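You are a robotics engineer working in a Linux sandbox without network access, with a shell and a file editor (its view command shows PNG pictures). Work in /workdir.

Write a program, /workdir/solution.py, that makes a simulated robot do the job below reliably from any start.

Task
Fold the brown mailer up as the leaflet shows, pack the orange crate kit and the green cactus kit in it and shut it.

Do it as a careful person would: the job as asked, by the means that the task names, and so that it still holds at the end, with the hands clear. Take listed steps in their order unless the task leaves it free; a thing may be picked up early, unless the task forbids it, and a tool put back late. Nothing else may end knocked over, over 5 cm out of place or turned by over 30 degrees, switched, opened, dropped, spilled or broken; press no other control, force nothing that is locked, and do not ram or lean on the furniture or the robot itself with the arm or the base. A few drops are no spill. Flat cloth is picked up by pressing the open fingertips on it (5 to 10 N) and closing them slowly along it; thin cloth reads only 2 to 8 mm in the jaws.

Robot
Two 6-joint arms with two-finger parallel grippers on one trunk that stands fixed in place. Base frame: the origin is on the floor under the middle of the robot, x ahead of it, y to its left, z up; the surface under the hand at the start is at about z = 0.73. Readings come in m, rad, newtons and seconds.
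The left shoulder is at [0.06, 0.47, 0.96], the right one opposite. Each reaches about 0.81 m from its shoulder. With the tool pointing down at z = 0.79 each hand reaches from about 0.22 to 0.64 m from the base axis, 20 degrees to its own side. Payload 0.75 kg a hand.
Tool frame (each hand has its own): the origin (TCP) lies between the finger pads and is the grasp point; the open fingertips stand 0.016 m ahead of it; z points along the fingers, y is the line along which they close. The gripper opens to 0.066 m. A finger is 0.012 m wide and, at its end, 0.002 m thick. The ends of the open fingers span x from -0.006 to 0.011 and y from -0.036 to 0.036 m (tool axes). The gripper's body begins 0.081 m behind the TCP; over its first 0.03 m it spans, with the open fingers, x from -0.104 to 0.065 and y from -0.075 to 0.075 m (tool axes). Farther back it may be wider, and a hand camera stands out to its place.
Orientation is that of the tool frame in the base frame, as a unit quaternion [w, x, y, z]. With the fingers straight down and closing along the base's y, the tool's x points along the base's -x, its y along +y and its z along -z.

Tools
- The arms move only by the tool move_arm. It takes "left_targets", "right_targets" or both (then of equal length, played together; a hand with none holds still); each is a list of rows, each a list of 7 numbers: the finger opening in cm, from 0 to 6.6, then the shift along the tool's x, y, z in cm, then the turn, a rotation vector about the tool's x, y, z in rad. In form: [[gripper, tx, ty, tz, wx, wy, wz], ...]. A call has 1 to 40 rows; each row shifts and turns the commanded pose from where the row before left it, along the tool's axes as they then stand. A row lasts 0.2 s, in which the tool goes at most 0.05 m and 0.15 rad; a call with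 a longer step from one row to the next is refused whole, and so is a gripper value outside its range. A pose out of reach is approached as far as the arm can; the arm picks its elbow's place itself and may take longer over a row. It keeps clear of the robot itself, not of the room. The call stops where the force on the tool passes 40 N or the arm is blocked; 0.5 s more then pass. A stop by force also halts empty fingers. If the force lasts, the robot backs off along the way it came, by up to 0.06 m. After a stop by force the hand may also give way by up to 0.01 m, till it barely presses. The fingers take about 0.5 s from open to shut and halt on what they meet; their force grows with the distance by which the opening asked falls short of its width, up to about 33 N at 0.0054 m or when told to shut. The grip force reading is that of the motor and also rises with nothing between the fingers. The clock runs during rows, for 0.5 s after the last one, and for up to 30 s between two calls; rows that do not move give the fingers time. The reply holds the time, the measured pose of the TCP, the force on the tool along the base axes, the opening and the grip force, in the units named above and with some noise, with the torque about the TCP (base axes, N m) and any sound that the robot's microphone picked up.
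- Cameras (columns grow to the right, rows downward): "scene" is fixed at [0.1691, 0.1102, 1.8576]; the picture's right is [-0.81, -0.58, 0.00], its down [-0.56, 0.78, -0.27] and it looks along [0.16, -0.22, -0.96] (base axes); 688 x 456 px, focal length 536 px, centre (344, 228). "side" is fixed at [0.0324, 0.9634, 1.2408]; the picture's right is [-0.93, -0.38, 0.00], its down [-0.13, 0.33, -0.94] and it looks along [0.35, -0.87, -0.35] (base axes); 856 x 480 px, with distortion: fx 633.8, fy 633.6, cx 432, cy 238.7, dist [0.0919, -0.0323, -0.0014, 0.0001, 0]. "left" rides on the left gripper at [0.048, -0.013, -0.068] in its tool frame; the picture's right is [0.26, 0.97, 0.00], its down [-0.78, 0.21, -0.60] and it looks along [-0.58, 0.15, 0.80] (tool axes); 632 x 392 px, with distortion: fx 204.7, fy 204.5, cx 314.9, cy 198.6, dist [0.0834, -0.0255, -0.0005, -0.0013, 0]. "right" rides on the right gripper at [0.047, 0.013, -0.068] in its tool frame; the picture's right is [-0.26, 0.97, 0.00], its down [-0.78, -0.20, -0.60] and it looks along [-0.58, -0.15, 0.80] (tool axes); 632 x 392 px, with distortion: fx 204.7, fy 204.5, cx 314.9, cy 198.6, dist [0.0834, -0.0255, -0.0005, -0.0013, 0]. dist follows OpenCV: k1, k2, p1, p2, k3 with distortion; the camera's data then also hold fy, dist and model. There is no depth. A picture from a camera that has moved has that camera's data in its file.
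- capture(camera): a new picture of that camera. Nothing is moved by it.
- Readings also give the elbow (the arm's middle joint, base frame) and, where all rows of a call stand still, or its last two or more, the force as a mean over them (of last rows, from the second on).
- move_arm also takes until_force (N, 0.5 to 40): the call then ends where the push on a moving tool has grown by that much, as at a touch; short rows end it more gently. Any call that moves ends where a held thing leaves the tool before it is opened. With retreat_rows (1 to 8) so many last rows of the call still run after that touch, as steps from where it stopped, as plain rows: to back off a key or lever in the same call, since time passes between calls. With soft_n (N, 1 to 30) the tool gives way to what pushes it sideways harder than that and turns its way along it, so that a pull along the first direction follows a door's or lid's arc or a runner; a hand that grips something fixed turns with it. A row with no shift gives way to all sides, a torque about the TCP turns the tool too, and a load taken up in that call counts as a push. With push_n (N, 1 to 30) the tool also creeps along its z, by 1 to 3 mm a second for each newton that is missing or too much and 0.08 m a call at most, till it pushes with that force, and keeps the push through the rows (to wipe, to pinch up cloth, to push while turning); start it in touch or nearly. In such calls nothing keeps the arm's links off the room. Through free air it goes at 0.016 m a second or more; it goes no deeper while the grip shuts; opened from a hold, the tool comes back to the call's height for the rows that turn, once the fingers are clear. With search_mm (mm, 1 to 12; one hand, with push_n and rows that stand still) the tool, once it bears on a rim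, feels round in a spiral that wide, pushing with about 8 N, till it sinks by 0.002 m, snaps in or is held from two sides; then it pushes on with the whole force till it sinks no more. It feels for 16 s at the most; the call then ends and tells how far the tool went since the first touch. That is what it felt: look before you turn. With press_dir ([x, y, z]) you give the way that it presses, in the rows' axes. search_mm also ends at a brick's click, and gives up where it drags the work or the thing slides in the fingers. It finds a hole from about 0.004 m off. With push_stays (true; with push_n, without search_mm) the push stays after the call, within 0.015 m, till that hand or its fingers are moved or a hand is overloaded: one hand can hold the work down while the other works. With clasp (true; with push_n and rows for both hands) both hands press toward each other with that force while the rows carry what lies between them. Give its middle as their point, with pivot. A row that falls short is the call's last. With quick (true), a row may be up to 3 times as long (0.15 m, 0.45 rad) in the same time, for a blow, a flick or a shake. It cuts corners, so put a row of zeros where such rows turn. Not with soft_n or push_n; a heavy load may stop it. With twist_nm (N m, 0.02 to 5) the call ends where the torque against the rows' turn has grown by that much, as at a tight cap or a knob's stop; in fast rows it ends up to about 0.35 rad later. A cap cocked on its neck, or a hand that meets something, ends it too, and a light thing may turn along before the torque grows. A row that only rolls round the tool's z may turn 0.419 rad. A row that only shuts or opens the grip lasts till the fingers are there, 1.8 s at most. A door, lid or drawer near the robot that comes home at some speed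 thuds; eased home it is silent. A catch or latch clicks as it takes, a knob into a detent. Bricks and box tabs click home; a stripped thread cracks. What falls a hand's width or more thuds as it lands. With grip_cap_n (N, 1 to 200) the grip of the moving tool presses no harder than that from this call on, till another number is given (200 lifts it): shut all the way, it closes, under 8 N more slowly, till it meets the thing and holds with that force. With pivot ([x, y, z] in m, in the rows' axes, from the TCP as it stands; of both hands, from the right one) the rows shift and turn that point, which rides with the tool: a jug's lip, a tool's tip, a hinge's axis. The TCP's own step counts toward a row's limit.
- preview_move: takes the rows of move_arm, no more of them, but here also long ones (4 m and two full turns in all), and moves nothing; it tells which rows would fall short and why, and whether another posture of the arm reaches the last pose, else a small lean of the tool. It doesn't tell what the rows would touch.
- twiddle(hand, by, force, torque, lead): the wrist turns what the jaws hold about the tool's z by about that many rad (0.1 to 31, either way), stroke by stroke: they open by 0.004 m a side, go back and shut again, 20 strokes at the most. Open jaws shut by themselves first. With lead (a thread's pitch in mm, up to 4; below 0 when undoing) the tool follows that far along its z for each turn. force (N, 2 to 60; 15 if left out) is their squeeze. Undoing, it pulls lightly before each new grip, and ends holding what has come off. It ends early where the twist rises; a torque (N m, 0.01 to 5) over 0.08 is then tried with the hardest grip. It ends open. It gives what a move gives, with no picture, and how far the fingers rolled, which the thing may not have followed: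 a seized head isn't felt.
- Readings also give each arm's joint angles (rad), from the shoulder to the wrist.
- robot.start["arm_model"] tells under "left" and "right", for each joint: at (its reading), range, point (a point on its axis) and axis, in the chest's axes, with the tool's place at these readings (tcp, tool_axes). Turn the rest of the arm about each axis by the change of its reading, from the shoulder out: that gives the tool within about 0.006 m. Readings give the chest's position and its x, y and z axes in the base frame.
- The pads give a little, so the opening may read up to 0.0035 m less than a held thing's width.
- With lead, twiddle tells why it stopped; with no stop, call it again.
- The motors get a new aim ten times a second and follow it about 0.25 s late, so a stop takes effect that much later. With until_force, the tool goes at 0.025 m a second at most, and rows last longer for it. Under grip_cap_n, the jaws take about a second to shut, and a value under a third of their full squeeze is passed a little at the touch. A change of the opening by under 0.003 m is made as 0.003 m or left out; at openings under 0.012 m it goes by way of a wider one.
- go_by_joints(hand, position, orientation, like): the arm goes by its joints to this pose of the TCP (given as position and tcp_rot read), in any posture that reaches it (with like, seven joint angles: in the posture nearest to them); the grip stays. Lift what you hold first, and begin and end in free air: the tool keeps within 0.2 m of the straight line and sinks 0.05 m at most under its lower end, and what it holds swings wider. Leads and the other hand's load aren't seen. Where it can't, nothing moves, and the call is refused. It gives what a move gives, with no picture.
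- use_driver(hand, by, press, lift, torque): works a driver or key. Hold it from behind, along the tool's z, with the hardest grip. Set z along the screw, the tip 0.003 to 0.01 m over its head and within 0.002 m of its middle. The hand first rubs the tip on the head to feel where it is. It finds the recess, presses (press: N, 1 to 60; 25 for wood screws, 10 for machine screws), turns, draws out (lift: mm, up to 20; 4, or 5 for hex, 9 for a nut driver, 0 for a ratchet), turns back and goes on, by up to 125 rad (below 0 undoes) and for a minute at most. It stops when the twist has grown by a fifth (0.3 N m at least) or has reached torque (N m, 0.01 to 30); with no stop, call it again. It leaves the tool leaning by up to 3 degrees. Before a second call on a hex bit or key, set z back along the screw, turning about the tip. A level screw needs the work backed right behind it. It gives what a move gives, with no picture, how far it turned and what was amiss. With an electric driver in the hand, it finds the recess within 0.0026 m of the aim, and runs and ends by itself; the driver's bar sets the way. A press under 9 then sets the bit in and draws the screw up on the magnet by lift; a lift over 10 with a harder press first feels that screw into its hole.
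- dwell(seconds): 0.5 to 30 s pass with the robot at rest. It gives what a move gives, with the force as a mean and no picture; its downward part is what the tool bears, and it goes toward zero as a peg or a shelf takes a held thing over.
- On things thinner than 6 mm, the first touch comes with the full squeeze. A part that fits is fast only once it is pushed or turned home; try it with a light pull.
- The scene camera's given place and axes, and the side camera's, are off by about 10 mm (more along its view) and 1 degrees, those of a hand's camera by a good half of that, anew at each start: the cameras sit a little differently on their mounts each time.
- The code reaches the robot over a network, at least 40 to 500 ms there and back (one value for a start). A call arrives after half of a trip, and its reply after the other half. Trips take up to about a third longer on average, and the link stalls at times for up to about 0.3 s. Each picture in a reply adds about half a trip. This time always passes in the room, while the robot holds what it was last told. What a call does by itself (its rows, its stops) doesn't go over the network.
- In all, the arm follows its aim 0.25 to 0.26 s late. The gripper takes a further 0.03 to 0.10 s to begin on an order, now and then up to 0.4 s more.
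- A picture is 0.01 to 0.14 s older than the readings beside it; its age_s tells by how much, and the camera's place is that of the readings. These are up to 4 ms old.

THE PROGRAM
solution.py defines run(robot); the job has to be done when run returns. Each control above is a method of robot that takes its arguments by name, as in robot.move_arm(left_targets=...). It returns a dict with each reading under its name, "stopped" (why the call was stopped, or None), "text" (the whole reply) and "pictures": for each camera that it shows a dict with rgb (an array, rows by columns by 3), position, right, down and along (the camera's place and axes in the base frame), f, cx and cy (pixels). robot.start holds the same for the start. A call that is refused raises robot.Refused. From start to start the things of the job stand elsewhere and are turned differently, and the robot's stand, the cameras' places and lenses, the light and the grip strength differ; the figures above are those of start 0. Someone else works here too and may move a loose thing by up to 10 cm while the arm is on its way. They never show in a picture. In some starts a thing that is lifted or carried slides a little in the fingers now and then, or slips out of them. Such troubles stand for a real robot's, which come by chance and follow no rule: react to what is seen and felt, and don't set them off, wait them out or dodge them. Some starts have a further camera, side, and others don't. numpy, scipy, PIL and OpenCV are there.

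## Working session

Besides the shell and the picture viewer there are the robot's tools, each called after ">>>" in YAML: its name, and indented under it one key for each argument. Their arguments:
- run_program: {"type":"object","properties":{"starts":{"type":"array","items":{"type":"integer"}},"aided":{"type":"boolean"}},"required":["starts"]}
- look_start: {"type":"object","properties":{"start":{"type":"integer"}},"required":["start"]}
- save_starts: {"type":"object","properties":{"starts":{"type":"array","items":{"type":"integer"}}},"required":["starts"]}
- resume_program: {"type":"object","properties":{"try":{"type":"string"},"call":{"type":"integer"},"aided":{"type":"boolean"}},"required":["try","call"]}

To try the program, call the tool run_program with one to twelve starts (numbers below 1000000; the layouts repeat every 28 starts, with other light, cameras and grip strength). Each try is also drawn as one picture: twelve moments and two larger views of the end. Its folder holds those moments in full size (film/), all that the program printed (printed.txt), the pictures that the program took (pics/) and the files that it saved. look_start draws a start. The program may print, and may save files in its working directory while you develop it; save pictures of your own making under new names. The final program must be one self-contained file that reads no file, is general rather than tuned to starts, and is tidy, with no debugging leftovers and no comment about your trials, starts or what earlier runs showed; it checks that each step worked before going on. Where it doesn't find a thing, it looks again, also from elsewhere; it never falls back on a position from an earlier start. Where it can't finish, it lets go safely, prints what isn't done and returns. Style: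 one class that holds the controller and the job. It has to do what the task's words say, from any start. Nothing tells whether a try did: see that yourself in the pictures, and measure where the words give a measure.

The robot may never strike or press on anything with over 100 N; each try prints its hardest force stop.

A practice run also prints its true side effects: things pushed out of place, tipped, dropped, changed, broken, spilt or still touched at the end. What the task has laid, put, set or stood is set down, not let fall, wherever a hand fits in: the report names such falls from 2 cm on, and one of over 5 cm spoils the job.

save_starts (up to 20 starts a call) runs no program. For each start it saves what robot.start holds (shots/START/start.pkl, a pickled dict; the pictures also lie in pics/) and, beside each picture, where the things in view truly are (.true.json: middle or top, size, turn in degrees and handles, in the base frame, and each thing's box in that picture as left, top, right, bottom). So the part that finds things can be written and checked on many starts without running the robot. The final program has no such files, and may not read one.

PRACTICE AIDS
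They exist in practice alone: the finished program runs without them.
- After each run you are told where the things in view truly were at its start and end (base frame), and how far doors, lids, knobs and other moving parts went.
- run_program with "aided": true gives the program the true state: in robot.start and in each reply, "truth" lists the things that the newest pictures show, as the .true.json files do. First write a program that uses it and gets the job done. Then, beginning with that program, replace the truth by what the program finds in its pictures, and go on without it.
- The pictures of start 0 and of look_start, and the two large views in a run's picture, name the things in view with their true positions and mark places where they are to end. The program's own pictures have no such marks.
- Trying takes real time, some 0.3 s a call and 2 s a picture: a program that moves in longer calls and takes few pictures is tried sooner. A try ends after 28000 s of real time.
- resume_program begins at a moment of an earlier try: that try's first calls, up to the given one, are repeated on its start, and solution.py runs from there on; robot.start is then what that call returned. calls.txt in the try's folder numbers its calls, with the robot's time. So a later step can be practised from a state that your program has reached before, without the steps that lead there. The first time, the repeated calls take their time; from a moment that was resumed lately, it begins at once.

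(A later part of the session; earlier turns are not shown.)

```bash
cd /workdir && cat dev/LG && for s in 140 141 147; do echo "#### $s"; dev/LG 110 $s 'zzzz' | cut -c1-220; done
```

```text
#!/bin/bash
# LG run start [grep -v pattern] : compact log
f=$(ls -d /workdir/runs/$(printf %03d $((10#$1)))_start$2)/log.txt
sed -E 's/fold_side>//; s/ [0-9]+s / /; s/:[0-9]+ \|/ |/' $f | sed -E "s/ ($3)=-?[0-9]+//g" | cut -c1-${W:-150}
#### 140
== 0 find the mailer (call 1, 1s, real cpu 1s)
== 1 calibrate the arms (call 4, 8s, real cpu 2s)
   s0.23   r0.59   r0.61   r0.58   r0.56   r0.48   r0.57   l0.41   l0.37   l0.37   l0.42   l0.40   l0.5123   calibrated {'scene': np.int64(1), 'left':
   gauge [12.   7.4  0.5]
== 2 move the kits aside (call 24, 38s, real cpu 6s)
   locate_kit orange [332. 108.] err [-6.   0.6] tilt 0
   locate_kit green [521.   4.] err [-3.   3.1] tilt 0
   locate_kit orange [332. 108.] err [-6.   0.6] tilt 0
   find_kit orange [332. 108.] err [-6.   0.6] tilt 0
   locate_kit orange [342. 290.] err [-9.2 -0.9] tilt 0
   locate_kit green [521.   4.] err [-3.   3.1] tilt 0
   find_kit green [521.   2.] err [-3.3  1.4] tilt 0
   locate_kit green [345. 407.] err [-11.4  -0.9] tilt 0
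== 3 lay the blank square (call 53, 99s, real cpu 10s)
57 look9 place_blank>press_blank:1231 q0.22  | 333,-262,-72 
63 look10 place_blank>press_blank:1243 q0.22 E-3,-1,0  | 338,-77,-72 
67 look11 place_blank>press_blank:1231 q0.18 E-3,1,1  | 338,-77,-72 
73 look12 place_blank>press_blank:1243 q0.19 E-3,1,1  | 334,-53,-88 
== 4 calibrate the arms (call 74, 134s, real cpu 19s)
   s0.00   r0.00   r0.00   r0.00   r0.48   r0.49   r0.46   l0.00   l0.09   l0.00   l0.49   l0.46   l0.4293   calibrated {'scene': 0, 'left': np.int64(
   gauge [9.4 6.1 1.2]
== 5 lift the lid (call 94, 164s, real cpu 24s)
99 look13 lift_lid>hold:1068 q0.17  | 334,-53,-88 
104 look14 lift_lid>pry:1115 q0.15  | 334,-53,-88 
112 look15 lift_lid:1428 q0.18  | 334,-53,-88 rw=37
120 look16 lift_lid>hold:1068 q0.14 E-1,3,-0  | 335,-53,-88 rw=89
129 look17 lift_lid:1443 q0.22 rw~53 | 335,-56,-87 B=38
134 look18 lift_lid>drag:1092 q0.24 lo~9 | 355,-60,-87 B=34
== 6 lift the front wall (call 137, 237s, real cpu 38s)
141 look19 lever_front:1463 q0.27  | 355,-59,-87 B=34
   TEXT lever_front:1464 right hand out of reach, approached as far as the arm can: row 3 (row 3: the arm would meet the robot's body; short by 0.007 
142   mishap: a pose is out of reach le2,-0,1 g65.9 re0,0,0 g66.0 | 355,-59,-87 B=34
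153 look20  q0.28  | 355,-59,-87 
   TEXT lever_front:1460 right hand out of reach, approached as far as the arm can: row 14 (row 14: the arm would meet the robot's body; short by 0.00
154   mishap: a pose is out of reach le0,0,0 g66.0 re0,0,0 g66.0 | 355,-59,-87 B=34
   TEXT recover>withdraw:1153 right hand out of reach, approached as far as the arm can: row 1 (row 1: the arm would meet the robot's body; short by 0
157   withdraw: a pose is out of reach le0,0,0 g66.0 re0,0,0 g66.0 | 355,-59,-87 B=34
   TEXT recover>withdraw:1153 right hand out of reach, approached as far as the arm can: row 1 (row 1: the arm would meet the robot's body; short by 0
160   withdraw: a pose is out of reach le0,0,0 g66.0 re0,0,0 g66.0 | 355,-59,-87 B=34
   TEXT recover>withdraw:1153 right hand out of reach, approached as far as the arm can: row 1 (row 1: the arm would meet the robot's body; short by 0
163   withdraw: a pose is out of reach le0,0,0 g66.0 re0,0,0 g66.0 | 355,-59,-87 B=34
GAVE UP could not lift the front wall: a pose is out of reach
#### 141
== 0 find the mailer (call 1, 1s, real cpu 1s)
== 1 calibrate the arms (call 4, 8s, real cpu 2s)
   s0.39   r0.51   r0.33   r0.55   r0.41   r0.44   r0.69   l0.39   l0.25   l0.24   l0.30   l0.21   l0.3723   calibrated {'scene': np.int64(1), 'left':
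   gauge [ 2.6 -1.7 -0.2]
== 2 move the kits aside (call 24, 37s, real cpu 6s)
   locate_kit orange [575. 126.] err [-1.4  0.5] tilt 0
   locate_kit green [336.  77.] err [1.  0.4] tilt 0
   locate_kit green [336.  77.] err [1.  0.4] tilt 0
   find_kit green [335.  76.] err [ 0.3 -0. ] tilt 0
   locate_kit green [342. 288.] err [ 0.7 -1.7] tilt 0
   locate_kit orange [575. 126.] err [-1.4  0.5] tilt 0
42   mishap: the orange kit is not where it was le-3,-5,-6 g20.3 re1,3,2 g66.0 | 398,-201,-36 
53 look8  q0.31  | 398,-201,-36 
   locate_kit orange [575. 126.] err [-1.4  0.5] tilt 0
   locate_kit green [343. 289.] err [ 1.2 -0.2] tilt 0
   locate_kit green [343. 289.] err [ 1.2 -0.2] tilt 0
   locate_kit orange [575. 126.] err [-1.4  0.5] tilt 0
   find_kit orange [572. 125.] err [-4.1 -0.5] tilt 0
   locate_kit orange [574. 126.] err [-1.  -0.3] tilt 0
68   mishap: the orange kit is not where it was le-1,1,-6 g20.0 re-1,-2,3 g66.0 | 398,-201,-36 
79 look16  q0.31  | 398,-201,-36 
   locate_kit orange [574. 126.] err [-1.  -0.3] tilt 0
   locate_kit green [343. 289.] err [ 1.2 -0.2] tilt 0
   locate_kit green [343. 289.] err [ 1.2 -0.2] tilt 0
   locate_kit orange [574. 126.] err [-1.  -0.3] tilt 0
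86   mishap: the orange kit is not where it was le-2,3,-6 g19.5 re-1,-1,-1 g66.0 | 398,-201,-36 
97 look22  q0.31  | 398,-201,-36 
   locate_kit orange [574. 126.] err [-1.  -0.3] tilt 0
   locate_kit green [343. 289.] err [ 1.2 -0.2] tilt 0
   locate_kit green [343. 289.] err [ 1.2 -0.2] tilt 0
   locate_kit orange [574. 126.] err [-1.  -0.3] tilt 0
   find_kit orange [570. 126.] err [-4.3 -0.3] tilt 0
   locate_kit orange [573. 125.] err [-1.3 -0. ] tilt 0
   find_kit orange [570. 126.] err [-4.4  0.7] tilt 0
   locate_kit orange [562. 125.] err [ 19.6 -13.7] tilt 90
120   mishap: the orange kit is not where it was le-4,-1,-2 g20.0 re-0,-3,0 g66.0 | 398,-201,-36 
GAVE UP could not move the kits aside: the orange kit is not where it was
#### 147
== 0 find the mailer (call 1, 1s, real cpu 0s)
== 1 calibrate the arms (call 4, 7s, real cpu 2s)
   s0.39   r0.51   r0.39   r0.43   r0.45   r0.50   r0.61   l0.42   l0.40   l0.40   l0.47   l0.50   l0.6223   calibrated {'scene': np.int64(1), 'left':
   gauge [ 1.9  1.8 -0.1]
== 2 move the kits aside (call 24, 31s, real cpu 5s)
   locate_kit orange [370. 170.] err [1.1 1.6] tilt 0
   locate_kit green [651. 202.] err [0.4 1.5] tilt 0
   locate_kit orange [370. 170.] err [1.1 1.6] tilt 0
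   find_kit orange [368. 169.] err [-1.2 -0.2] tilt 0
   locate_kit orange [343. 289.] err [-1.1  0.2] tilt 0
   locate_kit green [651. 202.] err [0.4 1.5] tilt 0
42   mishap: the green kit is not where it was le3,-1,-3 g19.9 re-1,1,2 g65.9 | 302,-139,-97 
52 look8  q0.25  | 302,-139,-97 
   locate_kit orange [342. 290.] err [-1.5  1. ] tilt 0
   locate_kit green [651. 202.] err [0.4 1.5] tilt 0
   locate_kit orange [342. 290.] err [-1.5  1. ] tilt 0
   locate_kit green [651. 202.] err [0.4 1.5] tilt 0
59   mishap: the green kit is not where it was le-3,-2,-4 g19.9 re2,-2,0 g65.9 | 302,-139,-97 
69 look14  q0.25  | 302,-139,-97 
   locate_kit orange [342. 290.] err [-1.5  1. ] tilt 0
   locate_kit green [651. 202.] err [0.4 1.5] tilt 0
   locate_kit orange [342. 290.] err [-1.5  1. ] tilt 0
   locate_kit green [651. 202.] err [0.4 1.5] tilt 0
76   mishap: the green kit is not where it was le-1,-2,-4 g19.9 re-2,-5,1 g65.5 | 302,-139,-97 
86 look20  q0.24  | 302,-139,-97 
   locate_kit orange [343. 290.] err [-1.2  1.1] tilt 0
   locate_kit green [651. 202.] err [0.4 1.5] tilt 0
   locate_kit orange [343. 290.] err [-1.2  1.1] tilt 0
   locate_kit green [651. 202.] err [0.4 1.5] tilt 0
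93   mishap: the green kit is not where it was le-1,-3,-3 g19.9 re2,-3,-2 g65.9 | 302,-139,-97 
GAVE UP could not move the kits aside: the green kit is not where it was
```

```bash
cd /workdir && for s in 150 153; do echo "#### $s"; dev/LG 110 $s 'zzzz' | grep -v "_kit " | cut -c1-170; done
```

```text
#### 150
== 0 find the mailer (call 1, 1s, real cpu 1s)
== 1 calibrate the arms (call 4, 7s, real cpu 2s)
   s0.46   r0.31   r0.16   r0.33   r0.18   r0.47   r0.73   l0.27   l-0.03   l-0.01   l0.00   l-0.08   l0.3723   calibrated {'scene': np.int64(1), 'lef
   gauge [ 1.8 -0.5 -0. ]
23   mishap: its check failed le5,-3,-4 g65.9 re3,-5,1 g65.9 | 407,25,167 
   s0.38   r0.29   r0.16   r0.37   r0.20   r0.42   r0.75   l0.30   l0.13   l0.11   l-0.07   l0.13   l0.3942   calibrated {'scene': np.int64(1), 'left'
   gauge [ 3.4 -1.8 -0.3]
42   mishap: its check failed le-1,-3,-2 g65.9 re-1,0,1 g65.9 | 407,25,167 
   s0.36   r0.31   r0.17   r0.37   r0.20   r0.44   r0.75   l0.31   l0.20   l0.23   l0.27   l0.44   l0.5561   calibrated {'scene': np.int64(1), 'left':
   gauge [ 3.9 -4.1 -0.3]
== 2 move the kits aside (call 62, 77s, real cpu 12s)
== 3 lay the blank square (call 92, 130s, real cpu 17s)
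96 look9 place_blank>press_blank:1231 q0.15  | 407,25,167 
   STOPPED press_blank>move_in_step:1252 stopped in row 5 (left hand): the force on the tool passed its limit at 40 N (the readings
   STOPPED press_blank>move_in_step:1252 stopped in row 6 (right hand): the force on the tool passed its limit at 40 N (the reading
99   mishap: stopped in row 6 (right hand): the force on the tool passed its limit at 40 N (the readings are from after the stop); the commanded pose 
110 look10  q0.29  | 425,8,-176 
114 look11 place_blank>press_blank:1231 q0.14  | 425,8,-176 
   STOPPED press_blank>move_in_step:1252 stopped in row 5 (right hand): the force on the tool passed its limit at 40 N (the reading
121 look12 place_blank>press_blank:1243 q0.17  | 417,-46,-149 
125 look13 place_blank>press_blank:1231 q0.15 B~3 | 417,-46,-149 
   TEXT place_blank>press_blank:1238 left hand out of reach, approached as far as the arm can: row 6 (row 6: joint 2 at its end (1 is at the shoulder)
126   mishap: a pose is out of reach le0,0,0 g0.0 re0,0,0 g0.0 | 417,-47,-149 
137 look14  q0.28  | 415,-44,-149 
141 look15 place_blank>press_blank:1231 q0.21 L~10 rw~-8 | 415,-44,-149 
   STOPPED place_blank>press_blank:1238 stopped in row 6 (right hand): the force on the tool passed its limit at 44 N (the reading
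148 look16 place_blank>press_blank:1243 q0.21 rw~-9 | 374,-27,-120 
152 look17 place_blank>press_blank:1231 q0.17 rw~-8 | 374,-27,-120 
158 look18 place_blank>press_blank:1243 q0.19 rw~-9 | 365,-74,-120 
162 look19 place_blank>press_blank:1231 q0.16 L~12 rw~-12 | 365,-74,-120 
168 look20 place_blank>press_blank:1243 q0.16 F~3 rw~-11 | 346,-37,-100 
172 look21 place_blank>press_blank:1231 q0.16 rw~-10 | 346,-37,-100 
178 look22 place_blank>press_blank:1243 q0.17 rw~-8 | 340,-40,-94 
182 look23 place_blank>press_blank:1231 q0.17 rw~-7 | 340,-40,-94 
188 look24 place_blank>press_blank:1243 q0.20 rw~-7 | 334,-43,-89 
== 4 calibrate the arms (call 189, 251s, real cpu 56s)
   s0.29   r0.49   r0.13   r0.00   r0.48   r0.48   r0.46   l0.00   l0.00   l0.00   l0.00   l0.46   l0.44208   calibrated {'scene': np.int64(1), 'left'
   gauge [ 3.8 -3.9 -1.4]
208   mishap: its check failed le1,3,5 g65.9 re-0,1,1 g65.9 | 334,-43,-89 
   s0.00   r0.00   r0.13   r0.00   r0.49   r0.49   r0.47   l0.00   l0.00   l0.00   l0.00   l0.44   l0.41227   calibrated {'scene': 0, 'left': np.int64
   gauge [ 3.7 -3.6 -1.3]
227   mishap: its check failed le1,1,2 g65.9 re-0,1,1 g65.9 | 334,-43,-89 
   s0.00   r0.00   r0.12   r0.00   r0.49   r0.48   r0.47   l0.00   l0.00   l0.00   l0.00   l0.39   l0.41246   calibrated {'scene': 0, 'left': np.int64
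   gauge [ 3.8 -3.4 -1.2]
246   mishap: its check failed le-0,1,1 g65.9 re-1,0,2 g65.9 | 334,-43,-89 
   s0.00   r0.00   r0.13   r0.00   r0.48   r0.48   r0.47   l0.00   l0.00   l0.00   l0.00   l0.36   l0.40265   calibrated {'scene': 0, 'left': np.int64
   gauge [ 3.8 -3.2 -1.2]
265   mishap: its check failed le0,1,-0 g65.9 re0,2,1 g65.9 | 334,-43,-89 
GAVE UP could not calibrate the arms: its check failed
#### 153
== 0 find the mailer (call 1, 1s, real cpu 1s)
== 1 calibrate the arms (call 4, 8s, real cpu 2s)
   s0.49   r0.45   r0.17   r0.33   r0.29   r0.38   r0.55   l0.43   l0.24   l0.36   l0.27   l0.55   l0.7723   calibrated {'scene': np.int64(1), 'left':
   gauge [  -4.9   -0.3 -360.2]
== 2 move the kits aside (call 24, 37s, real cpu 5s)
== 3 lay the blank square (call 52, 92s, real cpu 10s)
56 look9 place_blank>press_blank:1231 q0.27  | 378,-148,179 
   STOPPED press_blank>move_in_step:1252 stopped in row 5 (right hand): the force on the tool passed its limit at 40 N (the reading
   STOPPED press_blank>move_in_step:1252 stopped in row 3 (right hand): the force on the tool passed its limit at 40 N (the reading
59   mishap: stopped in row 3 (right hand): the force on the tool passed its limit at 40 N (the readings are from after the stop); the commanded pose 
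70 look10  q0.29  | 397,-99,179 
74 look11 place_blank>press_blank:1231 q0.28  | 397,-99,179 
80 look12 place_blank>press_blank:1243 q0.25  | 422,2,179 
84 look13 place_blank>press_blank:1231 q0.18  | 422,2,179 
90 look14 place_blank>press_blank:1243 q0.22  | 413,-41,-157 
94 look15 place_blank>press_blank:1231 q0.20  | 413,-41,-157 
100 look16 place_blank>press_blank:1243 q0.24  | 383,-45,-127 
104 look17 place_blank>press_blank:1231 q0.22  | 383,-45,-127 
110 look18 place_blank>press_blank:1243 q0.21  | 353,-34,-104 
114 look19 place_blank>press_blank:1231 q0.20 ro~8 | 353,-34,-104 
120 look20 place_blank>press_blank:1243 q0.18 ro~9 | 347,-43,-94 
== 4 calibrate the arms (call 121, 199s, real cpu 41s)
   s0.31   r0.00   r0.00   r0.00   r0.00   r0.00   r0.00   l0.47   l0.08   l0.00   l0.48   l0.48   l0.44140   calibrated {'scene': np.int64(1), 'left'
   gauge [-4.6  0.1  0.2]
140   mishap: its check failed le-0,-1,-3 g65.9 re0,-0,-0 g65.7 | 347,-43,-94 
   s0.21   r0.00   r0.00   r0.00   r0.00   r0.49   r0.48   l0.00   l0.00   l0.00   l0.49   l0.47   l0.45159   calibrated {'scene': np.int64(0), 'left'
   gauge [-4.3 -1.   0. ]
159   mishap: its check failed le1,-0,-1 g65.9 re-1,0,0 g65.7 | 347,-43,-94 
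   s0.00   r0.00   r0.00   r0.00   r-0.04   r0.49   r0.48   l0.00   l0.00   l0.00   l0.48   l0.47   l0.44178   calibrated {'scene': 0, 'left': np.int6
   gauge [-4.3 -1.1  0. ]
178   mishap: its check failed le-1,-0,-1 g65.9 re-0,-0,1 g65.7 | 347,-43,-94 
   s0.00   r0.00   r0.00   r0.00   r0.05   r0.49   r0.47   l0.00   l0.00   l0.00   l0.49   l0.46   l0.45197   calibrated {'scene': 0, 'left': np.int64
   gauge [-4.2 -1.2  0. ]
197   mishap: its check failed le-0,-0,-1 g65.9 re0,-0,0 g65.7 | 347,-43,-94 
GAVE UP could not calibrate the arms: its check failed
```

```bash
cd /workdir && cat src/a_base.py src/l_init.py src/m_motion.py src/o_hands.py
```

```text
import re

import cv2
import numpy as np
from scipy.spatial.transform import Rotation

inv = np.linalg.inv
norm = np.linalg.norm
rad = np.radians

HANDS = ("left", "right")
SIDE = {"left": -1, "right": 1}      # which end of the mailer a hand works at
OTHER = {"left": "right", "right": "left"}
TABLE = 0.73

# The arm: link lengths, and how its soft joints give and stick.
UPPER_ARM, FOREARM, HAND, UPPER_ARM_BEND = 0.3058, 0.3, 0.1998, 0.1974
FINGERTIP = np.array([0.003, 0.0, 0.0163])                      # from the TCP
GIVE = 1 / np.array([43.0, 265.0, 227.0, 78.0, 37.0, 10.4])     # rad per N m
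STICK = np.array([5.5, 11.0, 9.0, 0.0, 4.0, 0.0]) / 1000        # rad
OPEN = 0.066
BODY = np.array([(-112, 0, -100), (-112, 0, -166), (60, 0, -80), (0, 75, -131), (0, -75, -131)]) / 1000
PLATE = (0.195, 0.85)                                           # the robot's own plate: up to this x and z


def rot(vector):
    return cv2.Rodrigues(np.array(vector, float))[0]


def rotvec(matrix):
    return Rotation.from_matrix(matrix).as_rotvec()


def turn(axis, degrees):
    """Rotation about x, y or z (axis 0, 1 or 2)."""
    return rot(np.eye(3)[axis] * rad(degrees))


def facing(azimuth, slope, roll):
    """A tool that points toward an azimuth and down by a slope. At roll 0 its camera is underneath."""
    return turn(2, azimuth) @ turn(1, 90 + slope) @ turn(2, roll)


def pose(position=(0, 0, 0), rotation=np.eye(3)):
    result = np.eye(4)
    result[:3, :3], result[:3, 3] = rotation, position
    return result


def nudge(six):
    return pose(six[:3], rot(six[3:]))


def apply(frame, points):
    return np.asarray(points) @ frame[:3, :3].T + frame[:3, 3]


def shifted(frame, by):
    return pose(frame[:3, 3] + by, frame[:3, :3])


def between(a, b, share):
    swing = rotvec(a[:3, :3].T @ b[:3, :3])
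    return pose(a[:3, 3] + share * (b - a)[:3, 3], a[:3, :3] @ rot(share * swing))


def apart(a, b):
    """Distance and angle between two poses."""
    return norm((b - a)[:3, 3]), norm(rotvec(a[:3, :3].T @ b[:3, :3]))


def unit(vector):
    return np.asarray(vector, float) / norm(vector)


def mm(*values):
    return np.array(values, float) / 1000


def ray(degrees):
    return np.array([np.cos(rad(degrees)), np.sin(rad(degrees))])


def raised(frame, height):
    return shifted(frame, mm(0, 0, height))


def expect(condition, trouble):
    if not condition:
        raise RuntimeError(trouble)


def wrap(angle):
    return (angle + np.pi) % (2 * np.pi) - np.pi


def forward(q):
    """Pose of the fingertips' middle, from the shoulder, and its position Jacobian."""
    waist = rot([0, 0, q[0]])
    elbow = waist @ rot([0, q[1] + UPPER_ARM_BEND, 0]) @ [0, 0, UPPER_ARM]
    fore = waist @ rot([0, q[1] + q[2], 0])
    wrist = elbow + fore[:, 2] * FOREARM
    rolled = fore @ rot([0, 0, q[3]])
    tool = rolled @ rot([0, q[4], 0]) @ rot([0, 0, q[5]])
    tip = wrist + tool @ (FINGERTIP + [0, 0, HAND])
    axes = [waist[:, 2], waist[:, 1], waist[:, 1], fore[:, 2], rolled[:, 1], tool[:, 2]]
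    levers = tip - np.array([np.zeros(3), np.zeros(3), elbow, wrist, wrist, wrist])
    return pose(tip, tool), np.cross(axes, levers).T


def inverse(tip, near=None):
    """Joint angles that give this fingertip pose: the wrist bent forward, or as near to `near` as can be."""
    tool = tip[:3, :3]
    wrist = tip[:3, 3] - tool @ (FINGERTIP + [0, 0, HAND])
    cosine = (wrist @ wrist - UPPER_ARM ** 2 - FOREARM ** 2) / (2 * UPPER_ARM * FOREARM)
    bend = np.arccos(np.clip(cosine, -1, 1))
    lean = np.arctan2(norm(wrist[:2]), wrist[2]) - np.arctan2(
        FOREARM * np.sin(bend), UPPER_ARM + FOREARM * np.cos(bend))
    waist = np.arctan2(wrist[1], wrist[0])
    m = (rot([0, 0, waist]) @ rot([0, lean + bend, 0])).T @ tool
    angles = np.array([np.arctan2(m[1, 2], m[0, 2]), np.arccos(np.clip(m[2, 2], -1, 1)),
                       np.arctan2(m[2, 1], -m[2, 0])])
    flipped = wrap(angles * [1, -1, 1] + [np.pi, 0, np.pi])
    best = angles if near is None else min(angles, flipped, key=lambda a: np.abs(a - near[3:]).sum())
    return np.r_[waist, lean - UPPER_ARM_BEND, bend + UPPER_ARM_BEND, best]
class Init:
    def __init__(self, robot):
        self.robot = robot
        self.heard = ""
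        self.state = np.zeros(len(SPREAD))
        self.spread = np.diag(SPREAD ** 2)
        self.unsure = UNSURE
        self.fold = dict.fromkeys(PANELS, 0.0)      # each panel's angle on its crease
        self.touched = set()                        # the creases that the present step works on
        self.latched = set()                        # the sides whose tabs have clicked home
        self.on_rim = set()                         # the hand that steadies the box by a side wall
        self.kits = {}                              # where the kits were last seen
        self.held = None                            # the hand that holds a kit, the kit, and the grasp
        self.tried = set()                          # the kits that were taken to the box
        self.setup_arms()
class Motion:
    def setup_arms(self):
        self.readings = self.robot.start
        model = self.readings["arm_model"]
        self.shoulder = {h: pose(np.add(self.readings["chest position"], model[h]["point"][1])) for h in HANDS}
        self.joints = {}
        self.trail = {h: np.array([STICK, -STICK]) for h in HANDS}    # behind the aim, either way
        self.way = {h: np.zeros(6) for h in HANDS}
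        self.note(self.readings)
        self.aim = {h: self.read_tcp(h) for h in HANDS}
        self.goal = {h: (self.tip(h), OPEN, np.zeros(3)) for h in HANDS}
        self.planned = dict(self.joints)

    def note(self, reply):
        self.readings = reply
        for h in HANDS:
            read = np.delete(reply[h + "_joint angles"], 2) * [SIDE[h], 1, 1, SIDE[h], 1, SIDE[h]]
            self.joints[h] = inverse(inv(self.shoulder[h]) @ self.read_tcp(h) @ pose(FINGERTIP), read)

    def read_tcp(self, hand):
        w, x, y, z = self.readings[hand + "_tcp_rot"]
        return pose(self.readings[hand + "_position"], Rotation.from_quat([x, y, z, w]).as_matrix())

    def tip(self, hand, joints=None, state=None):
        """Where the fingertips' middle truly is."""
        offset, stand, _ = (self.state if state is None else state)[PART[hand]].reshape(3, 6)
        return self.shoulder[hand] @ nudge(stand) @ forward((self.joints[hand] if joints is None else joints) + offset)[0]

    def sampled(self, hand, keys, speed, spin):
        """The way through the key frames (pose, opening, force), cut into rows."""
        rows, last = [], self.goal[hand]
        for key in keys:
            key = key if isinstance(key, tuple) else (key,)
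            frame = key[0]
            gap = key[1] if len(key) > 1 and key[1] is not None else last[1]
            force = np.array(key[2], float) if len(key) > 2 else np.zeros(3)
            distance, angle = apart(last[0], frame)
            count = int(np.ceil(max(distance / speed / 0.2, angle / spin / 0.2, norm(force - last[2]) / 8, 0.5)))
            for share in np.arange(1, count + 1) / count:
                rows.append((between(last[0], frame, share), last[1] + share * (gap - last[1]),
                             last[2] + share * (force - last[2])))
            last = (frame, gap, force)
        return rows

    def aims(self, hand, rows):
        """What to command so that the soft, sticking joints follow these rows."""
        shoulder, q, way = self.shoulder[hand], self.planned[hand], self.way[hand]
        offset, stand, _ = self.state[PART[hand]].reshape(3, 6)
        for frame, gap, force in rows:
            wanted = inverse(inv(shoulder @ nudge(stand)) @ frame, q + offset) - offset
            load = GIVE * (forward(wanted)[1].T @ force)
            way = np.clip(way + wrap(wanted - q) / 0.002, -1, 1)
            q = wanted
            up, down = self.trail[hand]
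            trail = (up + down) / 2 + way * (up - down) / 2
            yield shoulder @ forward(q + load + trail)[0] @ pose(-FINGERTIP), gap, q, way

    def move(self, speed=0.2, spin=0.65, rest=0, free=False, grip=None, **paths):
        """Plays the hands' paths together; a path that is not played in full is an error."""
        rows = {h: self.sampled(h, p if isinstance(p, list) else [p], speed, spin) for h, p in paths.items()}
        count = max(map(len, rows.values())) + rest
        plans = {h: list(self.aims(h, r + r[-1:] * (count - len(r)))) for h, r in rows.items()}
        still = {h: (self.aim[h], self.goal[h][1]) for h in HANDS}
        for h in plans:
            self.goal[h], self.planned[h], self.way[h] = rows[h][-1], *plans[h][-1][2:]
        whole = self.play([still | {h: plans[h][i][:2] for h in plans} for i in range(count)], list(plans), grip)
        if not whole:
            for h in HANDS if self.readings["stopped"] else plans:
                self.aim[h], self.planned[h] = self.read_tcp(h), self.joints[h]
                self.goal[h] = (self.tip(h), self.goal[h][1], np.zeros(3))
            raise RuntimeError(self.readings["stopped"] or "a pose is out of reach")
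        for h in plans if free else ():
            _, _, q, way = plans[h][-1]
            error = np.clip(wrap(q - self.joints[h]), -0.01, 0.01) * (STICK > 0)
            self.trail[h] += 0.35 * error * np.array([way > 0.9, way < -0.9])

    def play(self, stations, hands, grip):
        """Commands these poses and openings in turn.

        Card that slides out from between the jaws is no reason to give up, nor is a single force stop:
        much of the force that is read is the joints' own friction.
        """
        options, excuses = {} if grip is None else {"grip_cap_n": grip}, "left the tool|force on the tool"
        while stations:
            table, leads_to = {h: [] for h in hands}, []
            for i, station in enumerate(stations):
                sizes = [apart(self.aim[h], station[h][0]) for h in hands]
                parts = int(np.ceil(max(max(d / 0.049, a / 0.148, 0.5) for d, a in sizes)))
                if len(leads_to) + parts > 40:
                    break
                leads_to += [i] * parts
                for h in hands:
                    start, (end, gap) = self.aim[h], station[h]
                    for share in np.arange(1, parts + 1) / parts:
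                        here = between(start, end, share)
                        step = inv(self.aim[h]) @ here
                        table[h].append([min(max(gap * 100, 0), 6.6), *step[:3, 3] * 100, *rotvec(step[:3, :3])])
                        self.aim[h] = here
            reply = self.robot.move_arm(**{h + "_targets": t for h, t in table.items()}, **options)
            self.note(reply)
            self.heard += reply["text"]
            stop = re.search(rf"row (\d+).*({excuses})", reply["stopped"] or "")
            if stop:
                self.aim = {h: self.read_tcp(h) for h in HANDS}
                stations, hands, options = stations[leads_to[min(int(stop[1]), len(leads_to)) - 1]:], HANDS, {}
                excuses = "left the tool" if "force" in stop[2] else excuses
            elif reply["stopped"] or "short" in reply["text"] or "out of reach" in reply["text"]:
                return False
            else:
                stations = stations[leads_to[-1] + 1:]
        return True

    def grip(self, hand, gap, cap=200):
        """Works the jaws alone and waits for them. Returns their opening."""
        self.goal[hand] = (self.goal[hand][0], gap, self.goal[hand][2])
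        self.play([{h: (self.aim[h], self.goal[h][1]) for h in HANDS}] * 2, [hand], cap)
        return self.readings[hand + "_finger_gap"]

    def resync(self, hand):
        """Has the robot take up both poses anew, so that what it commands is again what is reckoned with here."""
        aims = {h: (self.aim[h], self.goal[h][1]) for h in HANDS}
        try:
            self.note(self.robot.go_by_joints(hand=hand, position=list(self.readings[hand + "_position"]),
                                              orientation=list(self.readings[hand + "_tcp_rot"]),
                                              like=list(self.readings[hand + "_joint angles"])))
        except self.robot.Refused:
            return
        self.aim = {h: self.read_tcp(h) for h in HANDS}
        self.play([aims], HANDS, None)

    def lag(self, hand):
        return apart(self.tip(hand), self.goal[hand][0])[0]

    def at_ease(self, hand, frame):
        """Whether the arm takes this pose well within its limits, with the gripper off the robot's plate."""
        q = inverse(inv(self.shoulder[hand]) @ frame)
        body = apply(frame, BODY)
        return (q[1] < 1.08 and 0.62 < q[2] < 2.85 and 0.35 < q[4] < 2.0 and max(abs(q[3]), abs(q[5])) < 2.8
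                and np.all((body[:, 0] > PLATE[0]) | (body[:, 2] > PLATE[1])))
WORK = pose([0.338, -0.045, TABLE], turn(2, -90))      # where the blank is folded: its lid away from the robot


class Hands:
    def spot(self, hand, point, azimuth=180, slope=90, roll=90, frame=None):
        """A fingertip pose in the mailer's frame (mm, degrees), given for the right hand, mirrored for the left."""
        mirror = np.diag([SIDE[hand], 1, 1])
        tool = mirror @ facing(azimuth, slope, roll) @ np.diag([1, SIDE[hand], 1])
        return (self.mailer() if frame is None else frame) @ pose(mirror @ mm(*point), tool)

    def toward(self, hand, vector):
        """A direction in the mailer's frame, given for the right hand, in base axes."""
        return self.mailer()[:3, :3] @ np.multiply(vector, [SIDE[hand], 1, 1])

    def beside(self, hand, frame, *by):
        return shifted(frame, self.toward(hand, mm(*by)))

    def angle(self, hand, name):
        return self.fold[own(hand, name)]

    def on(self, hand, name, point, change):
        """Where a point of a panel (mm, in the flat blank) goes if some creases change; all as for the right hand."""
        mirror = np.array([SIDE[hand], 1, 1])
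        fold = self.fold | {own(hand, key): angle for key, angle in change.items()}
        return folded(own(hand, name), point * mirror, fold) * mirror

    def nip(self, hand, name, point, heading, change=(), up=1, back=0, lift=0):
        """A pose with the pads on a panel's faces and the fingers pointing along a heading in its plane."""
        mirror = np.diag([SIDE[hand], 1, 1])
        along, across = np.r_[ray(heading), 0], np.array([0, 0, up])
        tool = mirror @ np.c_[np.cross(across, along), across, along] @ np.diag([1, SIDE[hand], 1])
        fold = self.fold | {own(hand, key): angle for key, angle in dict(change).items()}
        place = mirror @ (mm(*point, 1.5 + lift) - along * back / 1000)
        return self.mailer() @ panel_frames(fold)[own(hand, name)] @ pose(place, tool)

    def route(self, hand, frames):
        """These poses, with more between them so that the wrist's joints turn evenly and it never passes straight."""
        back = inv(self.shoulder[hand])
        last = self.goal[hand][0]
        q = inverse(back @ last, self.planned[hand])
        for frame in frames:
            end = inverse(back @ frame)
            count = int(np.abs(end - q)[3:].max() / 0.4) + 1
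            for share in np.arange(1, count) / count:
                here, joints = back @ between(last, frame, share), q + share * (end - q)
                for _ in range(6):
                    here[:3, :3] = between(here, forward(joints)[0], 0.6)[:3, :3]
                    joints[:3] = inverse(here)[:3]
                yield self.shoulder[hand] @ pose(here[:3, 3], forward(joints)[0][:3, :3])
            yield frame
            last, q = frame, end

    def fly(self, gap=None, rest=0, **goals):
        """A move through free air."""
        paths = {h: [(frame, gap) for frame in self.route(h, g if isinstance(g, list) else [g])]
                 for h, g in goals.items()}
        self.move(speed=0.24, spin=0.72, rest=rest, free=True, **paths)

    def stand_by(self, *hands):
        """Takes hands to where they are clear of the mailer and see it."""
        self.fly(gap=0.04, **{h: self.spot(h, (190, -10, 160), 180, 72, 60) for h in hands})
        for hand in hands:
            if self.lag(hand) > 0.007:
                self.probe("resync")
                self.resync(hand)
                self.probe("resynced")

    def hold(self, hand, point, *tool, gap=0, force=16):
        """Presses the fingertips on the card that lies flat, after a last look from above."""
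        self.fly(gap=gap, **{hand: raised(self.spot(hand, (*point, 3), *tool), 30)})
        self.look()
        frame = self.spot(hand, (*point, 3), *tool)
        self.move(speed=0.06, **{hand: [frame, (frame, gap, [0, 0, -force])]})

    def lift(self, *hands, by=60):
        """Takes the force off, then rises."""
        self.move(speed=0.15, **{h: [self.goal[h][0], raised(self.goal[h][0], by)] for h in hands})

    def slide(self, hand, by):
        """Slides what the hand presses on. Returns how far the fingertips went."""
        frame, gap, force = self.goal[hand]
        start, end = self.tip(hand), shifted(frame, by)
        pull = force - 0.2 * force[2] * unit(by)
        self.move(speed=0.1, **{hand: [(frame, gap, pull), (end, gap, pull), (end, gap, force)]})
        went = (self.tip(hand) - start)[:2, 3]
        self.move(**{hand: (shifted(frame, np.r_[went, 0]), gap, force)})
        return went

    def drag(self, hand, place, within=0.012):
        """Slides the mailer, under the hand that holds it, to a place that it is too far from."""
        way = place - self.state[PART["mailer"]][:2]
        if norm(way) > within:
            self.state[PART["mailer"]][:2] += self.slide(hand, np.r_[way, 0])
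            self.doubt(0.004 + 0.05 * norm(way), 2 + 20 * norm(way))
            self.look()

    def pinch(self, hand):
        """Shuts the jaws. Returns whether there is one layer of card between them."""
        return 0.0008 < self.grip(hand, 0) < 0.004

    def swinger(self, hand, name, place, roll, slope=79):
        """Makes key frames that put the outer pad's tip under a panel, at a radius and angle about its crease."""
        _, point, axis, _ = PANELS[own("right", name)]
        out = np.array([-axis[1], axis[0], 0])
        crease = np.r_[point + place * np.abs(axis), 0]
        azimuth = np.degrees(np.arctan2(-out[1], -out[0]))

        def key(radius, angle, height=0.0, push=0.0, gap=OPEN):
            root, tip = self.on(hand, name, crease + np.outer([0, radius], out), {name: angle})
            frame = self.spot(hand, tip + [0, 0, height], azimuth, slope, roll)
            across = frame[:3, 1] * np.sign(frame[2, 1])
            return shifted(frame, across * gap / 2), gap, self.toward(hand, push * unit(root - tip))
        return key

    def pry(self, hand, key, reach, degrees, squeeze):
        """Lifts a flat panel by its edge: the pad stands on the table, presses on the edge and swings up with it."""
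        self.fly(gap=OPEN, **{hand: key(reach + 4, 0, 25)[0]})
        self.look()
        self.move(speed=0.04, **{hand: [key(reach + 4, 0, -1), key(reach, 0, -1)]})
        frame, gap, force = self.goal[OTHER[hand]]

        def braced(*keys):
            return {hand: list(keys), OTHER[hand]: [(frame, gap, force - 0.8 * k[2] * [1, 1, 0]) for k in keys]}

        self.move(**braced(*[key(reach, 0, -1, push) for push in np.linspace(0, squeeze, 4)[1:]]))
        self.move(**braced(*[key(reach, angle, 0, squeeze) for angle in np.linspace(5, degrees, int(degrees / 6))]))
        degrees += min(np.degrees(self.lag(hand) / reach * 1000), 20)
        self.move(**braced(key(reach, degrees, 0, squeeze), key(reach, degrees), key(reach + 10, degrees, 4),
                           key(reach + 20, degrees, 8)))

    def crease(self, hand, name, point, heading, up, top, rest, upright=0):
        """Takes a flap of the lid by its faces, bends it to `top` and follows it as it springs back to `rest`.

        Meanwhile the back wall may be drawn upright by some degrees.
        """
        def at(angle, back=0, drawn=0):
            return self.nip(hand, name, point, heading, {name: angle, "back": self.fold["back"] + drawn}, up, back)

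        self.fly(gap=0.04, **{hand: at(self.angle(hand, name), 60)})
        self.look(own(hand, name))
        start = self.angle(hand, name)
        self.move(speed=0.12, **{hand: [at(start, 50), at(start)]})
        expect(self.pinch(hand), f"the jaws missed the {name}")
        there, back = np.linspace([start, 0, 0], [top, 0, upright], 9), np.linspace([top, 0, upright], [rest, 0, 0], 5)
        self.move(speed=0.08, **{hand: [at(*key) for key in (*there, *back)]})
        self.fold[own(hand, name)] = rest
        self.grip(hand, 0.03)
        self.move(speed=0.15, **{hand: at(rest, 60)})

    def withdraw(self):
        """Lets go of everything and backs both hands out, along their fingers, to above the mailer."""
        self.on_rim.clear()
        self.resync("left")
        if self.held:
            self.put_away()
        self.move(rest=2, **{h: (self.tip(h), min(max(self.goal[h][1], self.readings[h + "_finger_gap"] + 0.008), OPEN))
                             for h in HANDS})
        for hand in sorted(HANDS, key=lambda h: -self.tip(h)[2, 3]):
            frame = self.goal[hand][0]
            here = apply(inv(self.mailer()), frame[:3, 3])
            if abs(here[0]) < 0.17 or here[2] < 0.1:
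                back = np.clip((0.11 - here[2]) / max(-frame[2, 2], 0.1), 0.05, 0.11)
                frame = frame @ pose([0, 0, -back])
                frame = shifted(frame, [0, 0, max(TABLE + 0.11 - frame[2, 3], 0)])
                self.move(speed=0.1, **{hand: frame})
            self.fly(**{hand: shifted(frame, [0, -SIDE[hand] * 0.06, 0.02])})
        self.fly(gap=0.04, **{h: self.spot(h, (210, -10, 170), 180, 72, 60, WORK) for h in HANDS})
```

```bash
cd /workdir && cat src/c_vision.py src/n_seeing.py src/n_tracking.py
```

```text
# What the pictures have to tell: each arm's joint offsets, stand and camera mount,
# the scene camera's mount, and the mailer's x, y and yaw. With their spread at the start.
PART = {"left": slice(0, 18), "right": slice(18, 36), "scene": slice(36, 42), "mailer": slice(42, 45)}
ARM_SPREAD = [12, 6, 6, 40, 35, 40, 5, 5, 3, 4, 4, 1, 3.5, 3.5, 6, 7, 8, 5]
SPREAD = np.array(2 * ARM_SPREAD + [10, 10, 20, 15, 15, 15] + [1, 1, 1]) / 1000
ALIKE = 0.22        # from this likeness on, a picture is taken to show the flat blank


def given_pose(picture):
    u, _, v = np.linalg.svd(np.array([picture["right"], picture["down"], picture["along"]]).T)
    return pose(picture["position"], u @ v)


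def pixels(picture, points):
    """Where points, given in the camera's frame, show in its picture."""
    depth = np.maximum(points[..., 2], 1e-4)
    x, y = points[..., 0] / depth, points[..., 1] / depth
    if "dist" in picture:
        k1, k2, p1, p2, k3 = picture["dist"]
        r = np.minimum(x * x + y * y, 3.6)
        scale = 1 + r * (k1 + r * (k2 + r * k3))
        x, y = x * scale + 2 * p1 * x * y + p2 * (r + 2 * x * x), y * scale + p1 * (r + 2 * y * y) + 2 * p2 * x * y
    return np.stack([picture["cx"] - 0.5 + picture["f"] * x,
                     picture["cy"] - 0.5 + picture.get("fy", picture["f"]) * y], -1)


def sample(image, at):
    return cv2.remap(image, at.astype(np.float32), None, cv2.INTER_LINEAR, borderValue=0)


def features(rgb):
    """Pinkness, log brightness, and whether a pixel has the colour of card or wood."""
    red, green, blue = cv2.split(np.log(blur(rgb.astype(np.float32), 0.7) + 4))
    pink = red - green - 0.42 * (green - blue)
    warm = blur(red - blue, 1.5)
    brown = ((warm > 0.13) & (warm < 0.8) & (np.abs(blur(pink, 1.5)) < 0.12)).astype(np.uint8)
    square = np.ones((5, 5), np.uint8)
    brown = cv2.erode(cv2.morphologyEx(brown, cv2.MORPH_CLOSE, square), square)
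    return np.dstack([pink, green, brown.astype(np.float32)])


def band(image, valid, sigma):
    """Detail of about this size, from the valid cells only."""
    fine, coarse = (blur(image * valid, s) / (blur(valid, s) + 1e-3) for s in (sigma, 3.5 * sigma))
    return fine - coarse


def search_blank(picture, seen, camera, yaws, centre, reach):
    """Best match of the flat blank on the table within reach of a place: its score, x, y and yaw."""
    step, half = 2 * CELL, 100
    span = np.arange(-half - int(reach / step), half + int(reach / step) + 1) * step
    table = np.dstack(np.meshgrid(centre[0] + span, centre[1] + span, TABLE + CARD))
    points = apply(inv(camera), table)
    top = sample(seen, pixels(picture, points))
    valid = ((top[..., 2] > 0.99) & (points[..., 2] > 0.02)).astype(np.float32)
    layers = []
    for channel, sigma, floor in ((0, 1.5, 0.003), (1, 1.0, 0.01)):
        detail = band(top[..., channel], valid, sigma) * valid
        layers.append(detail / np.sqrt(blur(detail ** 2, 8) / (blur(valid, 8) + 1e-3) + floor ** 2))
    models = [band(t, np.ones_like(t), s) for t, s in zip(TEMPLATE, (3, 2))]
    models[1] = np.clip(models[1], -0.04, 0.04)
    local = np.dstack(np.meshgrid(*2 * [np.arange(-half, half + 1) * step]))
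    best = (-np.inf,)
    for yaw in yaws:
        cells = ((local @ rot([0, 0, yaw])[:2, :2] - GRID[0, 0, :2]) / CELL).astype(np.float32)
        score = 0
        for layer, model in zip(layers, models):
            turned = sample(model, cells)
            score = score + cv2.matchTemplate(layer, turned / norm(turned), cv2.TM_CCORR)
        _, peak, _, (column, row) = cv2.minMaxLoc(score)
        best = max(best, (peak, centre[0] + span[column + half], centre[1] + span[row + half], yaw))
    return best


def fit_blank(picture, seen, start, spread, usable, scales):
    """Aligns the template with a picture, from the blank's pose `start` in the camera's frame.

    Returns the small move (in the blank's frame) that fits best, how well the picture tells it,
    and how alike the two then are.
    """
    prior, move = inv(spread), np.zeros(6)
    for sigma in scales:
        blank = start @ nudge(move)
        points = apply(blank, GRID)
        top = sample(seen, pixels(picture, points))
        valid = ((top[..., 2] > 0.99) & (points[..., 2] > 0.02) & usable).astype(np.float32)
        eye = inv(blank)[:3, 3]
        rays = GRID - eye
        distance = norm(rays, axis=-1)
        coarseness = distance / picture["f"] * np.sqrt(distance / max(eye[2], 0.01)) / CELL
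        weight = valid * blur(valid, sigma) ** 2 / (1 + (coarseness / sigma) ** 2)
        information, pull, likeness = np.zeros((6, 6)), np.zeros(6), 0
        for channel, least_gain, least_slope in ((0, 0.012, 0.016), (1, 0.5, 0.0016)):
            found, model = band(top[..., channel], valid, sigma), band(TEMPLATE[channel], valid, sigma)
            dy, dx = np.gradient(model, CELL)
            edge = (weight > 0.02) & (np.hypot(dx, dy) > least_slope / sigma / CELL)
            if edge.sum() < 50:
                continue
            w, found, model, ray = weight[edge], found[edge], model[edge], rays[edge]
            gain = max(w @ (found * model) / (w @ model ** 2), least_gain)
            likeness += w @ (found * model) / np.sqrt((w @ model ** 2) * (w @ found ** 2)) / 2
            slope = gain * np.c_[dx[edge], dy[edge], -(dx[edge] * ray[:, 0] + dy[edge] * ray[:, 1]) / ray[:, 2]]
            jacobian = np.c_[slope, np.cross(GRID[edge], slope)]
            miss = found - gain * model
            noise = 2.25 * (w @ miss ** 2) / w.sum()
            w = w / (noise + miss ** 2) / (8 * sigma ** 2)
            information += jacobian.T @ (jacobian * w[:, None])
            pull -= jacobian.T @ (w * miss)
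        move += np.linalg.solve(information + prior, pull - prior @ move)
    return move, information, likeness


TIP_CORNERS = np.array([[x, y * OPEN / 2, 0] for y in (-1, 1) for x in (-0.0048, 0.0048)])


def find_tip_corners(picture, bright, tips):
    """Pixels of the open fingertips' corners; `tips` is their expected pose in the camera's frame."""
    found, zoom, half = [], 4, 45
    for corner in TIP_CORNERS:
        at = pixels(picture, apply(tips, corner * [0, 1, 1] + mm((0, 0, 0), (1, 0, 0), (0, 0, 1))))
        span = np.arange(-half * zoom, half * zoom) / zoom
        window = np.dstack(np.meshgrid(at[0, 0] + span, at[0, 1] + span)).astype(np.float32)
        patch = sample(bright, window)
        dark = (patch < np.mean(np.percentile(patch, [8, 75]))).astype(np.uint8)
        _, labels, sizes, _ = cv2.connectedComponentsWithStats(dark)
        finger = window[labels == 1 + np.argmax(sizes[1:, cv2.CC_STAT_AREA])]
        across, along = ((finger - at[0]) @ inv(at[1:] - at[0])).T
        found.append(finger[np.argmax(along + 0.6 * np.sign(corner[0]) * across)])
    return np.array(found)
class Seeing:
    def capture(self, camera):
        """A picture, with what is needed to place its camera."""
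        picture = dict(self.robot.capture(camera=camera)["pictures"][camera], camera=camera)
        picture["given"] = given_pose(picture)
        if camera in HANDS:
            picture["joints"] = self.joints[camera]
            picture["given"] = inv(self.read_tcp(camera) @ pose(FINGERTIP)) @ picture["given"]
        picture["seen"] = features(picture["rgb"])
        return picture

    def camera_pose(self, picture, state=None):
        state = self.state if state is None else state
        camera = picture["camera"]
        if camera in HANDS:
            return self.tip(camera, picture["joints"], state) @ nudge(state[PART[camera]][12:]) @ picture["given"]
        return picture["given"] @ nudge(state[PART[camera]])

    def mailer(self, state=None):
        x, y, yaw = (self.state if state is None else state)[PART["mailer"]]
        return pose([x, y, TABLE], rot([0, 0, yaw]))

    def derivative(self, function, *parts):
        base = function(self.state)
        jacobian = np.zeros((len(base), len(self.state)))
        for part in parts:
            for i in range(PART[part].start, PART[part].stop):
                jacobian[:, i] = (function(self.state + 1e-5 * np.eye(len(self.state))[i]) - base) / 1e-5
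        return jacobian

    def correct(self, jacobian, miss, noise):
        """A Kalman step."""
        gain = self.spread @ jacobian.T @ inv(jacobian @ self.spread @ jacobian.T + noise)
        self.state = self.state + gain @ miss
        self.spread = self.spread - gain @ jacobian @ self.spread
        self.spread = (self.spread + self.spread.T) / 2

    def doubt(self, shift, degrees):
        """The mailer may have moved by about so much."""
        part = PART["mailer"]
        self.spread[part, part] += np.diag([shift, shift, rad(degrees)]) ** 2
        self.unsure = np.maximum(self.unsure, [shift, rad(degrees)])

    def find_blank(self, picture, anywhere):
        """Searches a picture for the flat blank and, if it shows, takes it to be there."""
        x, y, yaw = self.state[PART["mailer"]]
        if anywhere:
            yaws, centre, reach = rad(np.arange(-180, 180, 3)), (0.4, -0.05), 0.4
        else:
            yaws, centre, reach = yaw + rad(np.arange(-9, 10, 1.5)), (x, y), 0.07
        return search_blank(picture, picture["seen"], self.camera_pose(picture), yaws, centre, reach)

    def measure_flat(self, picture, guess=None):
        """Learns from the panels that lie flat in a picture. Returns how well they matched."""
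        def blank(state):
            return inv(self.camera_pose(picture, state)) @ self.mailer(state)

        def deviation(state):
            change = inv(expected) @ blank(state)
            return np.r_[change[:3, 3], rotvec(change[:3, :3])]

        expected = blank(self.state)
        jacobian = self.derivative(deviation, picture["camera"], "mailer")
        floor = np.diag(mm(0.4, 0.4, 0.4, 1.5, 1.5, 1.5) ** 2)
        spread = jacobian @ self.spread @ jacobian.T + floor
        start = np.zeros(6)
        if guess is not None:
            start = deviation(np.r_[self.state[:-3], guess])
        seen, usable = self.flat_only(picture, expected)
        rough = np.sqrt(spread[0, 0] + spread[1, 1]) > 0.003
        scales = (6, 6, 4, 4, 3, 3, 2, 2, 1.4, 1, 1) if rough else (3, 2, 2, 1.4, 1, 1)
        move, information, likeness = fit_blank(picture, seen, expected @ nudge(start), spread, usable, scales)
        if likeness > ALIKE:
            noise = inv(information + 1e-3 * inv(spread))
            change = nudge(start) @ nudge(move)
            miss = np.r_[change[:3, 3], rotvec(change[:3, :3])] + noise @ inv(spread) @ move
            self.correct(jacobian, miss, noise + floor)
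        return likeness

    def flat_only(self, picture, blank):
        """The picture without the raised panels, and the part of the template that still holds."""
        frames = panel_frames(self.fold)
        lifted = [name for name, frame in frames.items() if not np.allclose(frame, np.eye(4))]
        seen = picture["seen"].copy()
        hidden = np.zeros(seen.shape[:2], np.uint8)
        for name in lifted:
            outline = corners(name)
            outline = np.vstack([np.linspace(a, b, 6) for a, b in zip(outline, np.roll(outline, -1, 0))])
            at = pixels(picture, apply(blank @ frames[name], outline))
            cv2.fillPoly(hidden, [np.clip(at, -3000, 3000).astype(np.int32)], 1)
        margin = 15 if picture["camera"] in HANDS else 7
        seen[..., 2] *= 1 - cv2.dilate(hidden, np.ones((margin, margin), np.uint8))
        return seen, cv2.dilate(painted([PANELS[name][3] for name in lifted]), np.ones((7, 7))) == 0

    def measure_fingers(self, pictures):
        """Learns the camera's mount from where the open fingertips show in its pictures."""
        picture, hand = pictures[0], pictures[0]["camera"]

        def tips(state):
            return inv(nudge(state[PART[hand]][12:]) @ picture["given"])

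        def expected(state):
            return pixels(picture, apply(tips(state), TIP_CORNERS)).ravel()

        bright = np.max([p["rgb"][..., 0] for p in pictures], 0).astype(np.float32)
        miss = find_tip_corners(picture, bright, tips(self.state)).ravel() - expected(self.state)
        jacobian, noise = self.derivative(expected, hand), 0.8 ** 2 * np.eye(8)
        if miss @ inv(jacobian @ self.spread @ jacobian.T + noise) @ miss < 60:
            self.correct(jacobian, miss, noise)
        return miss
# The gripper as blocks in the fingertips' frame (mm): two corners of each. A finger's y counts from its pad.
FINGER = [((-6, -1, 1), (6, 3, 0)), ((-29, -1, -72), (29, 32, -100))]
BLOCKS = [((-26, -77, -95), (24, 77, -135)), ((-116, -24, -98), (-20, 24, -168)), ((-50, -45, -130), (45, 45, -245))]
CAMERA_BLOCK = ((25, -30, -66), (66, 30, -104))


def block(corners_, gap=0.0):
    return np.stack(np.meshgrid(*np.linspace(*corners_, 4).T), -1).reshape(-1, 3) / 1000 + [0, gap / 2, 0]


class Tracking:
    def robot_parts(self, hand):
        """Clouds of points whose hulls cover an arm: its fingers first."""
        tip, q = self.tip(hand), self.joints[hand]
        finger = np.vstack([block(part, self.readings[hand + "_finger_gap"]) for part in FINGER])
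        parts = [apply(tip, part) for part in (finger, finger * [1, -1, 1], *map(block, BLOCKS + [CAMERA_BLOCK]))]
        elbow = apply(self.shoulder[hand], rot([0, 0, q[0]]) @ rot([0, q[1] + UPPER_ARM_BEND, 0]) @ [0, 0, UPPER_ARM])
        ball = 0.04 * np.array([(np.cos(a) * ray(b)).tolist() + [np.sin(a)] for a in (-1, 0, 1) for b in range(0, 360, 45)])
        return parts + [np.vstack([ball + end for end in (elbow, apply(tip, [0, 0, -HAND - FINGERTIP[2]]))])]

    def view(self, camera):
        """A picture, and the part of it that the robot leaves free."""
        view = self.capture(camera)
        back = inv(self.camera_pose(view))
        free = np.zeros(view["rgb"].shape[:2], np.uint8)
        free[4:-4, 4:-4] = 1
        for hand in HANDS:
            for part in self.robot_parts(hand)[:2 if hand == camera else None]:
                points = apply(back, part)
                at = np.clip(pixels(view, points[points[:, 2] > 0.005]), -5000, 5000).astype(np.int32)
                if len(at) > 2:
                    cv2.fillConvexPoly(free, cv2.convexHull(at), 0)
        return dict(view, back=back, free=cv2.erode(free, np.ones((7, 7) if camera in HANDS else (3, 3))))

    def look(self, *names):
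        """Sees where the mailer stands and how its creases are; the named ones may be far from what is expected."""
        self.touched.update(names)
        views = [with_edges(self.view(camera)) for camera in ("scene", *HANDS)]
        expect(self.track(views, names), "the mailer is not to be seen")
        return views

    def track(self, views, names):
        """Fits the mailer to the views: near where it should be or, failing that, farther and farther off."""
        fixed = {own(hand, part) for hand in self.latched for part in (*LATCHED, "front", "back")} | {"floor"}
        slack = np.array([0.7 if name in fixed else 15 if name in names else 3 for name in NAMES])
        sure = np.maximum.reduce([slack, slack[PARENTS], slack[PARENTS[PARENTS]]]) < 4
        expected = np.r_[self.state[PART["mailer"]], rad([self.fold[name] for name in NAMES[1:]])]
        best = (0.07, None)
        for shift, swing in (3 * np.array(self.unsure), (0.12, rad(45)), (0.14, np.pi)):
            start = search_place(views[:1] if shift > 0.06 else views, expected, 0.2 + 0.8 * sure, shift, swing)
            shape = fit_shape(views, start, expected, slack)
            if norm((shape - start)[:3] * [1, 1, 0.15]) > 0.005:
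                shape = fit_shape(views, shape, expected, slack)
            best = max(best, (likeness_of(views, shape), shape), key=lambda fit: fit[0])
            if best[0] > 0.13:
                break
        self.likeness, shape = best
        if shape is not None:
            self.state[PART["mailer"]], self.unsure = shape[:3], UNSURE
            self.fold.update(zip(NAMES[1:], np.degrees(shape[3:])))
        return shape is not None
```

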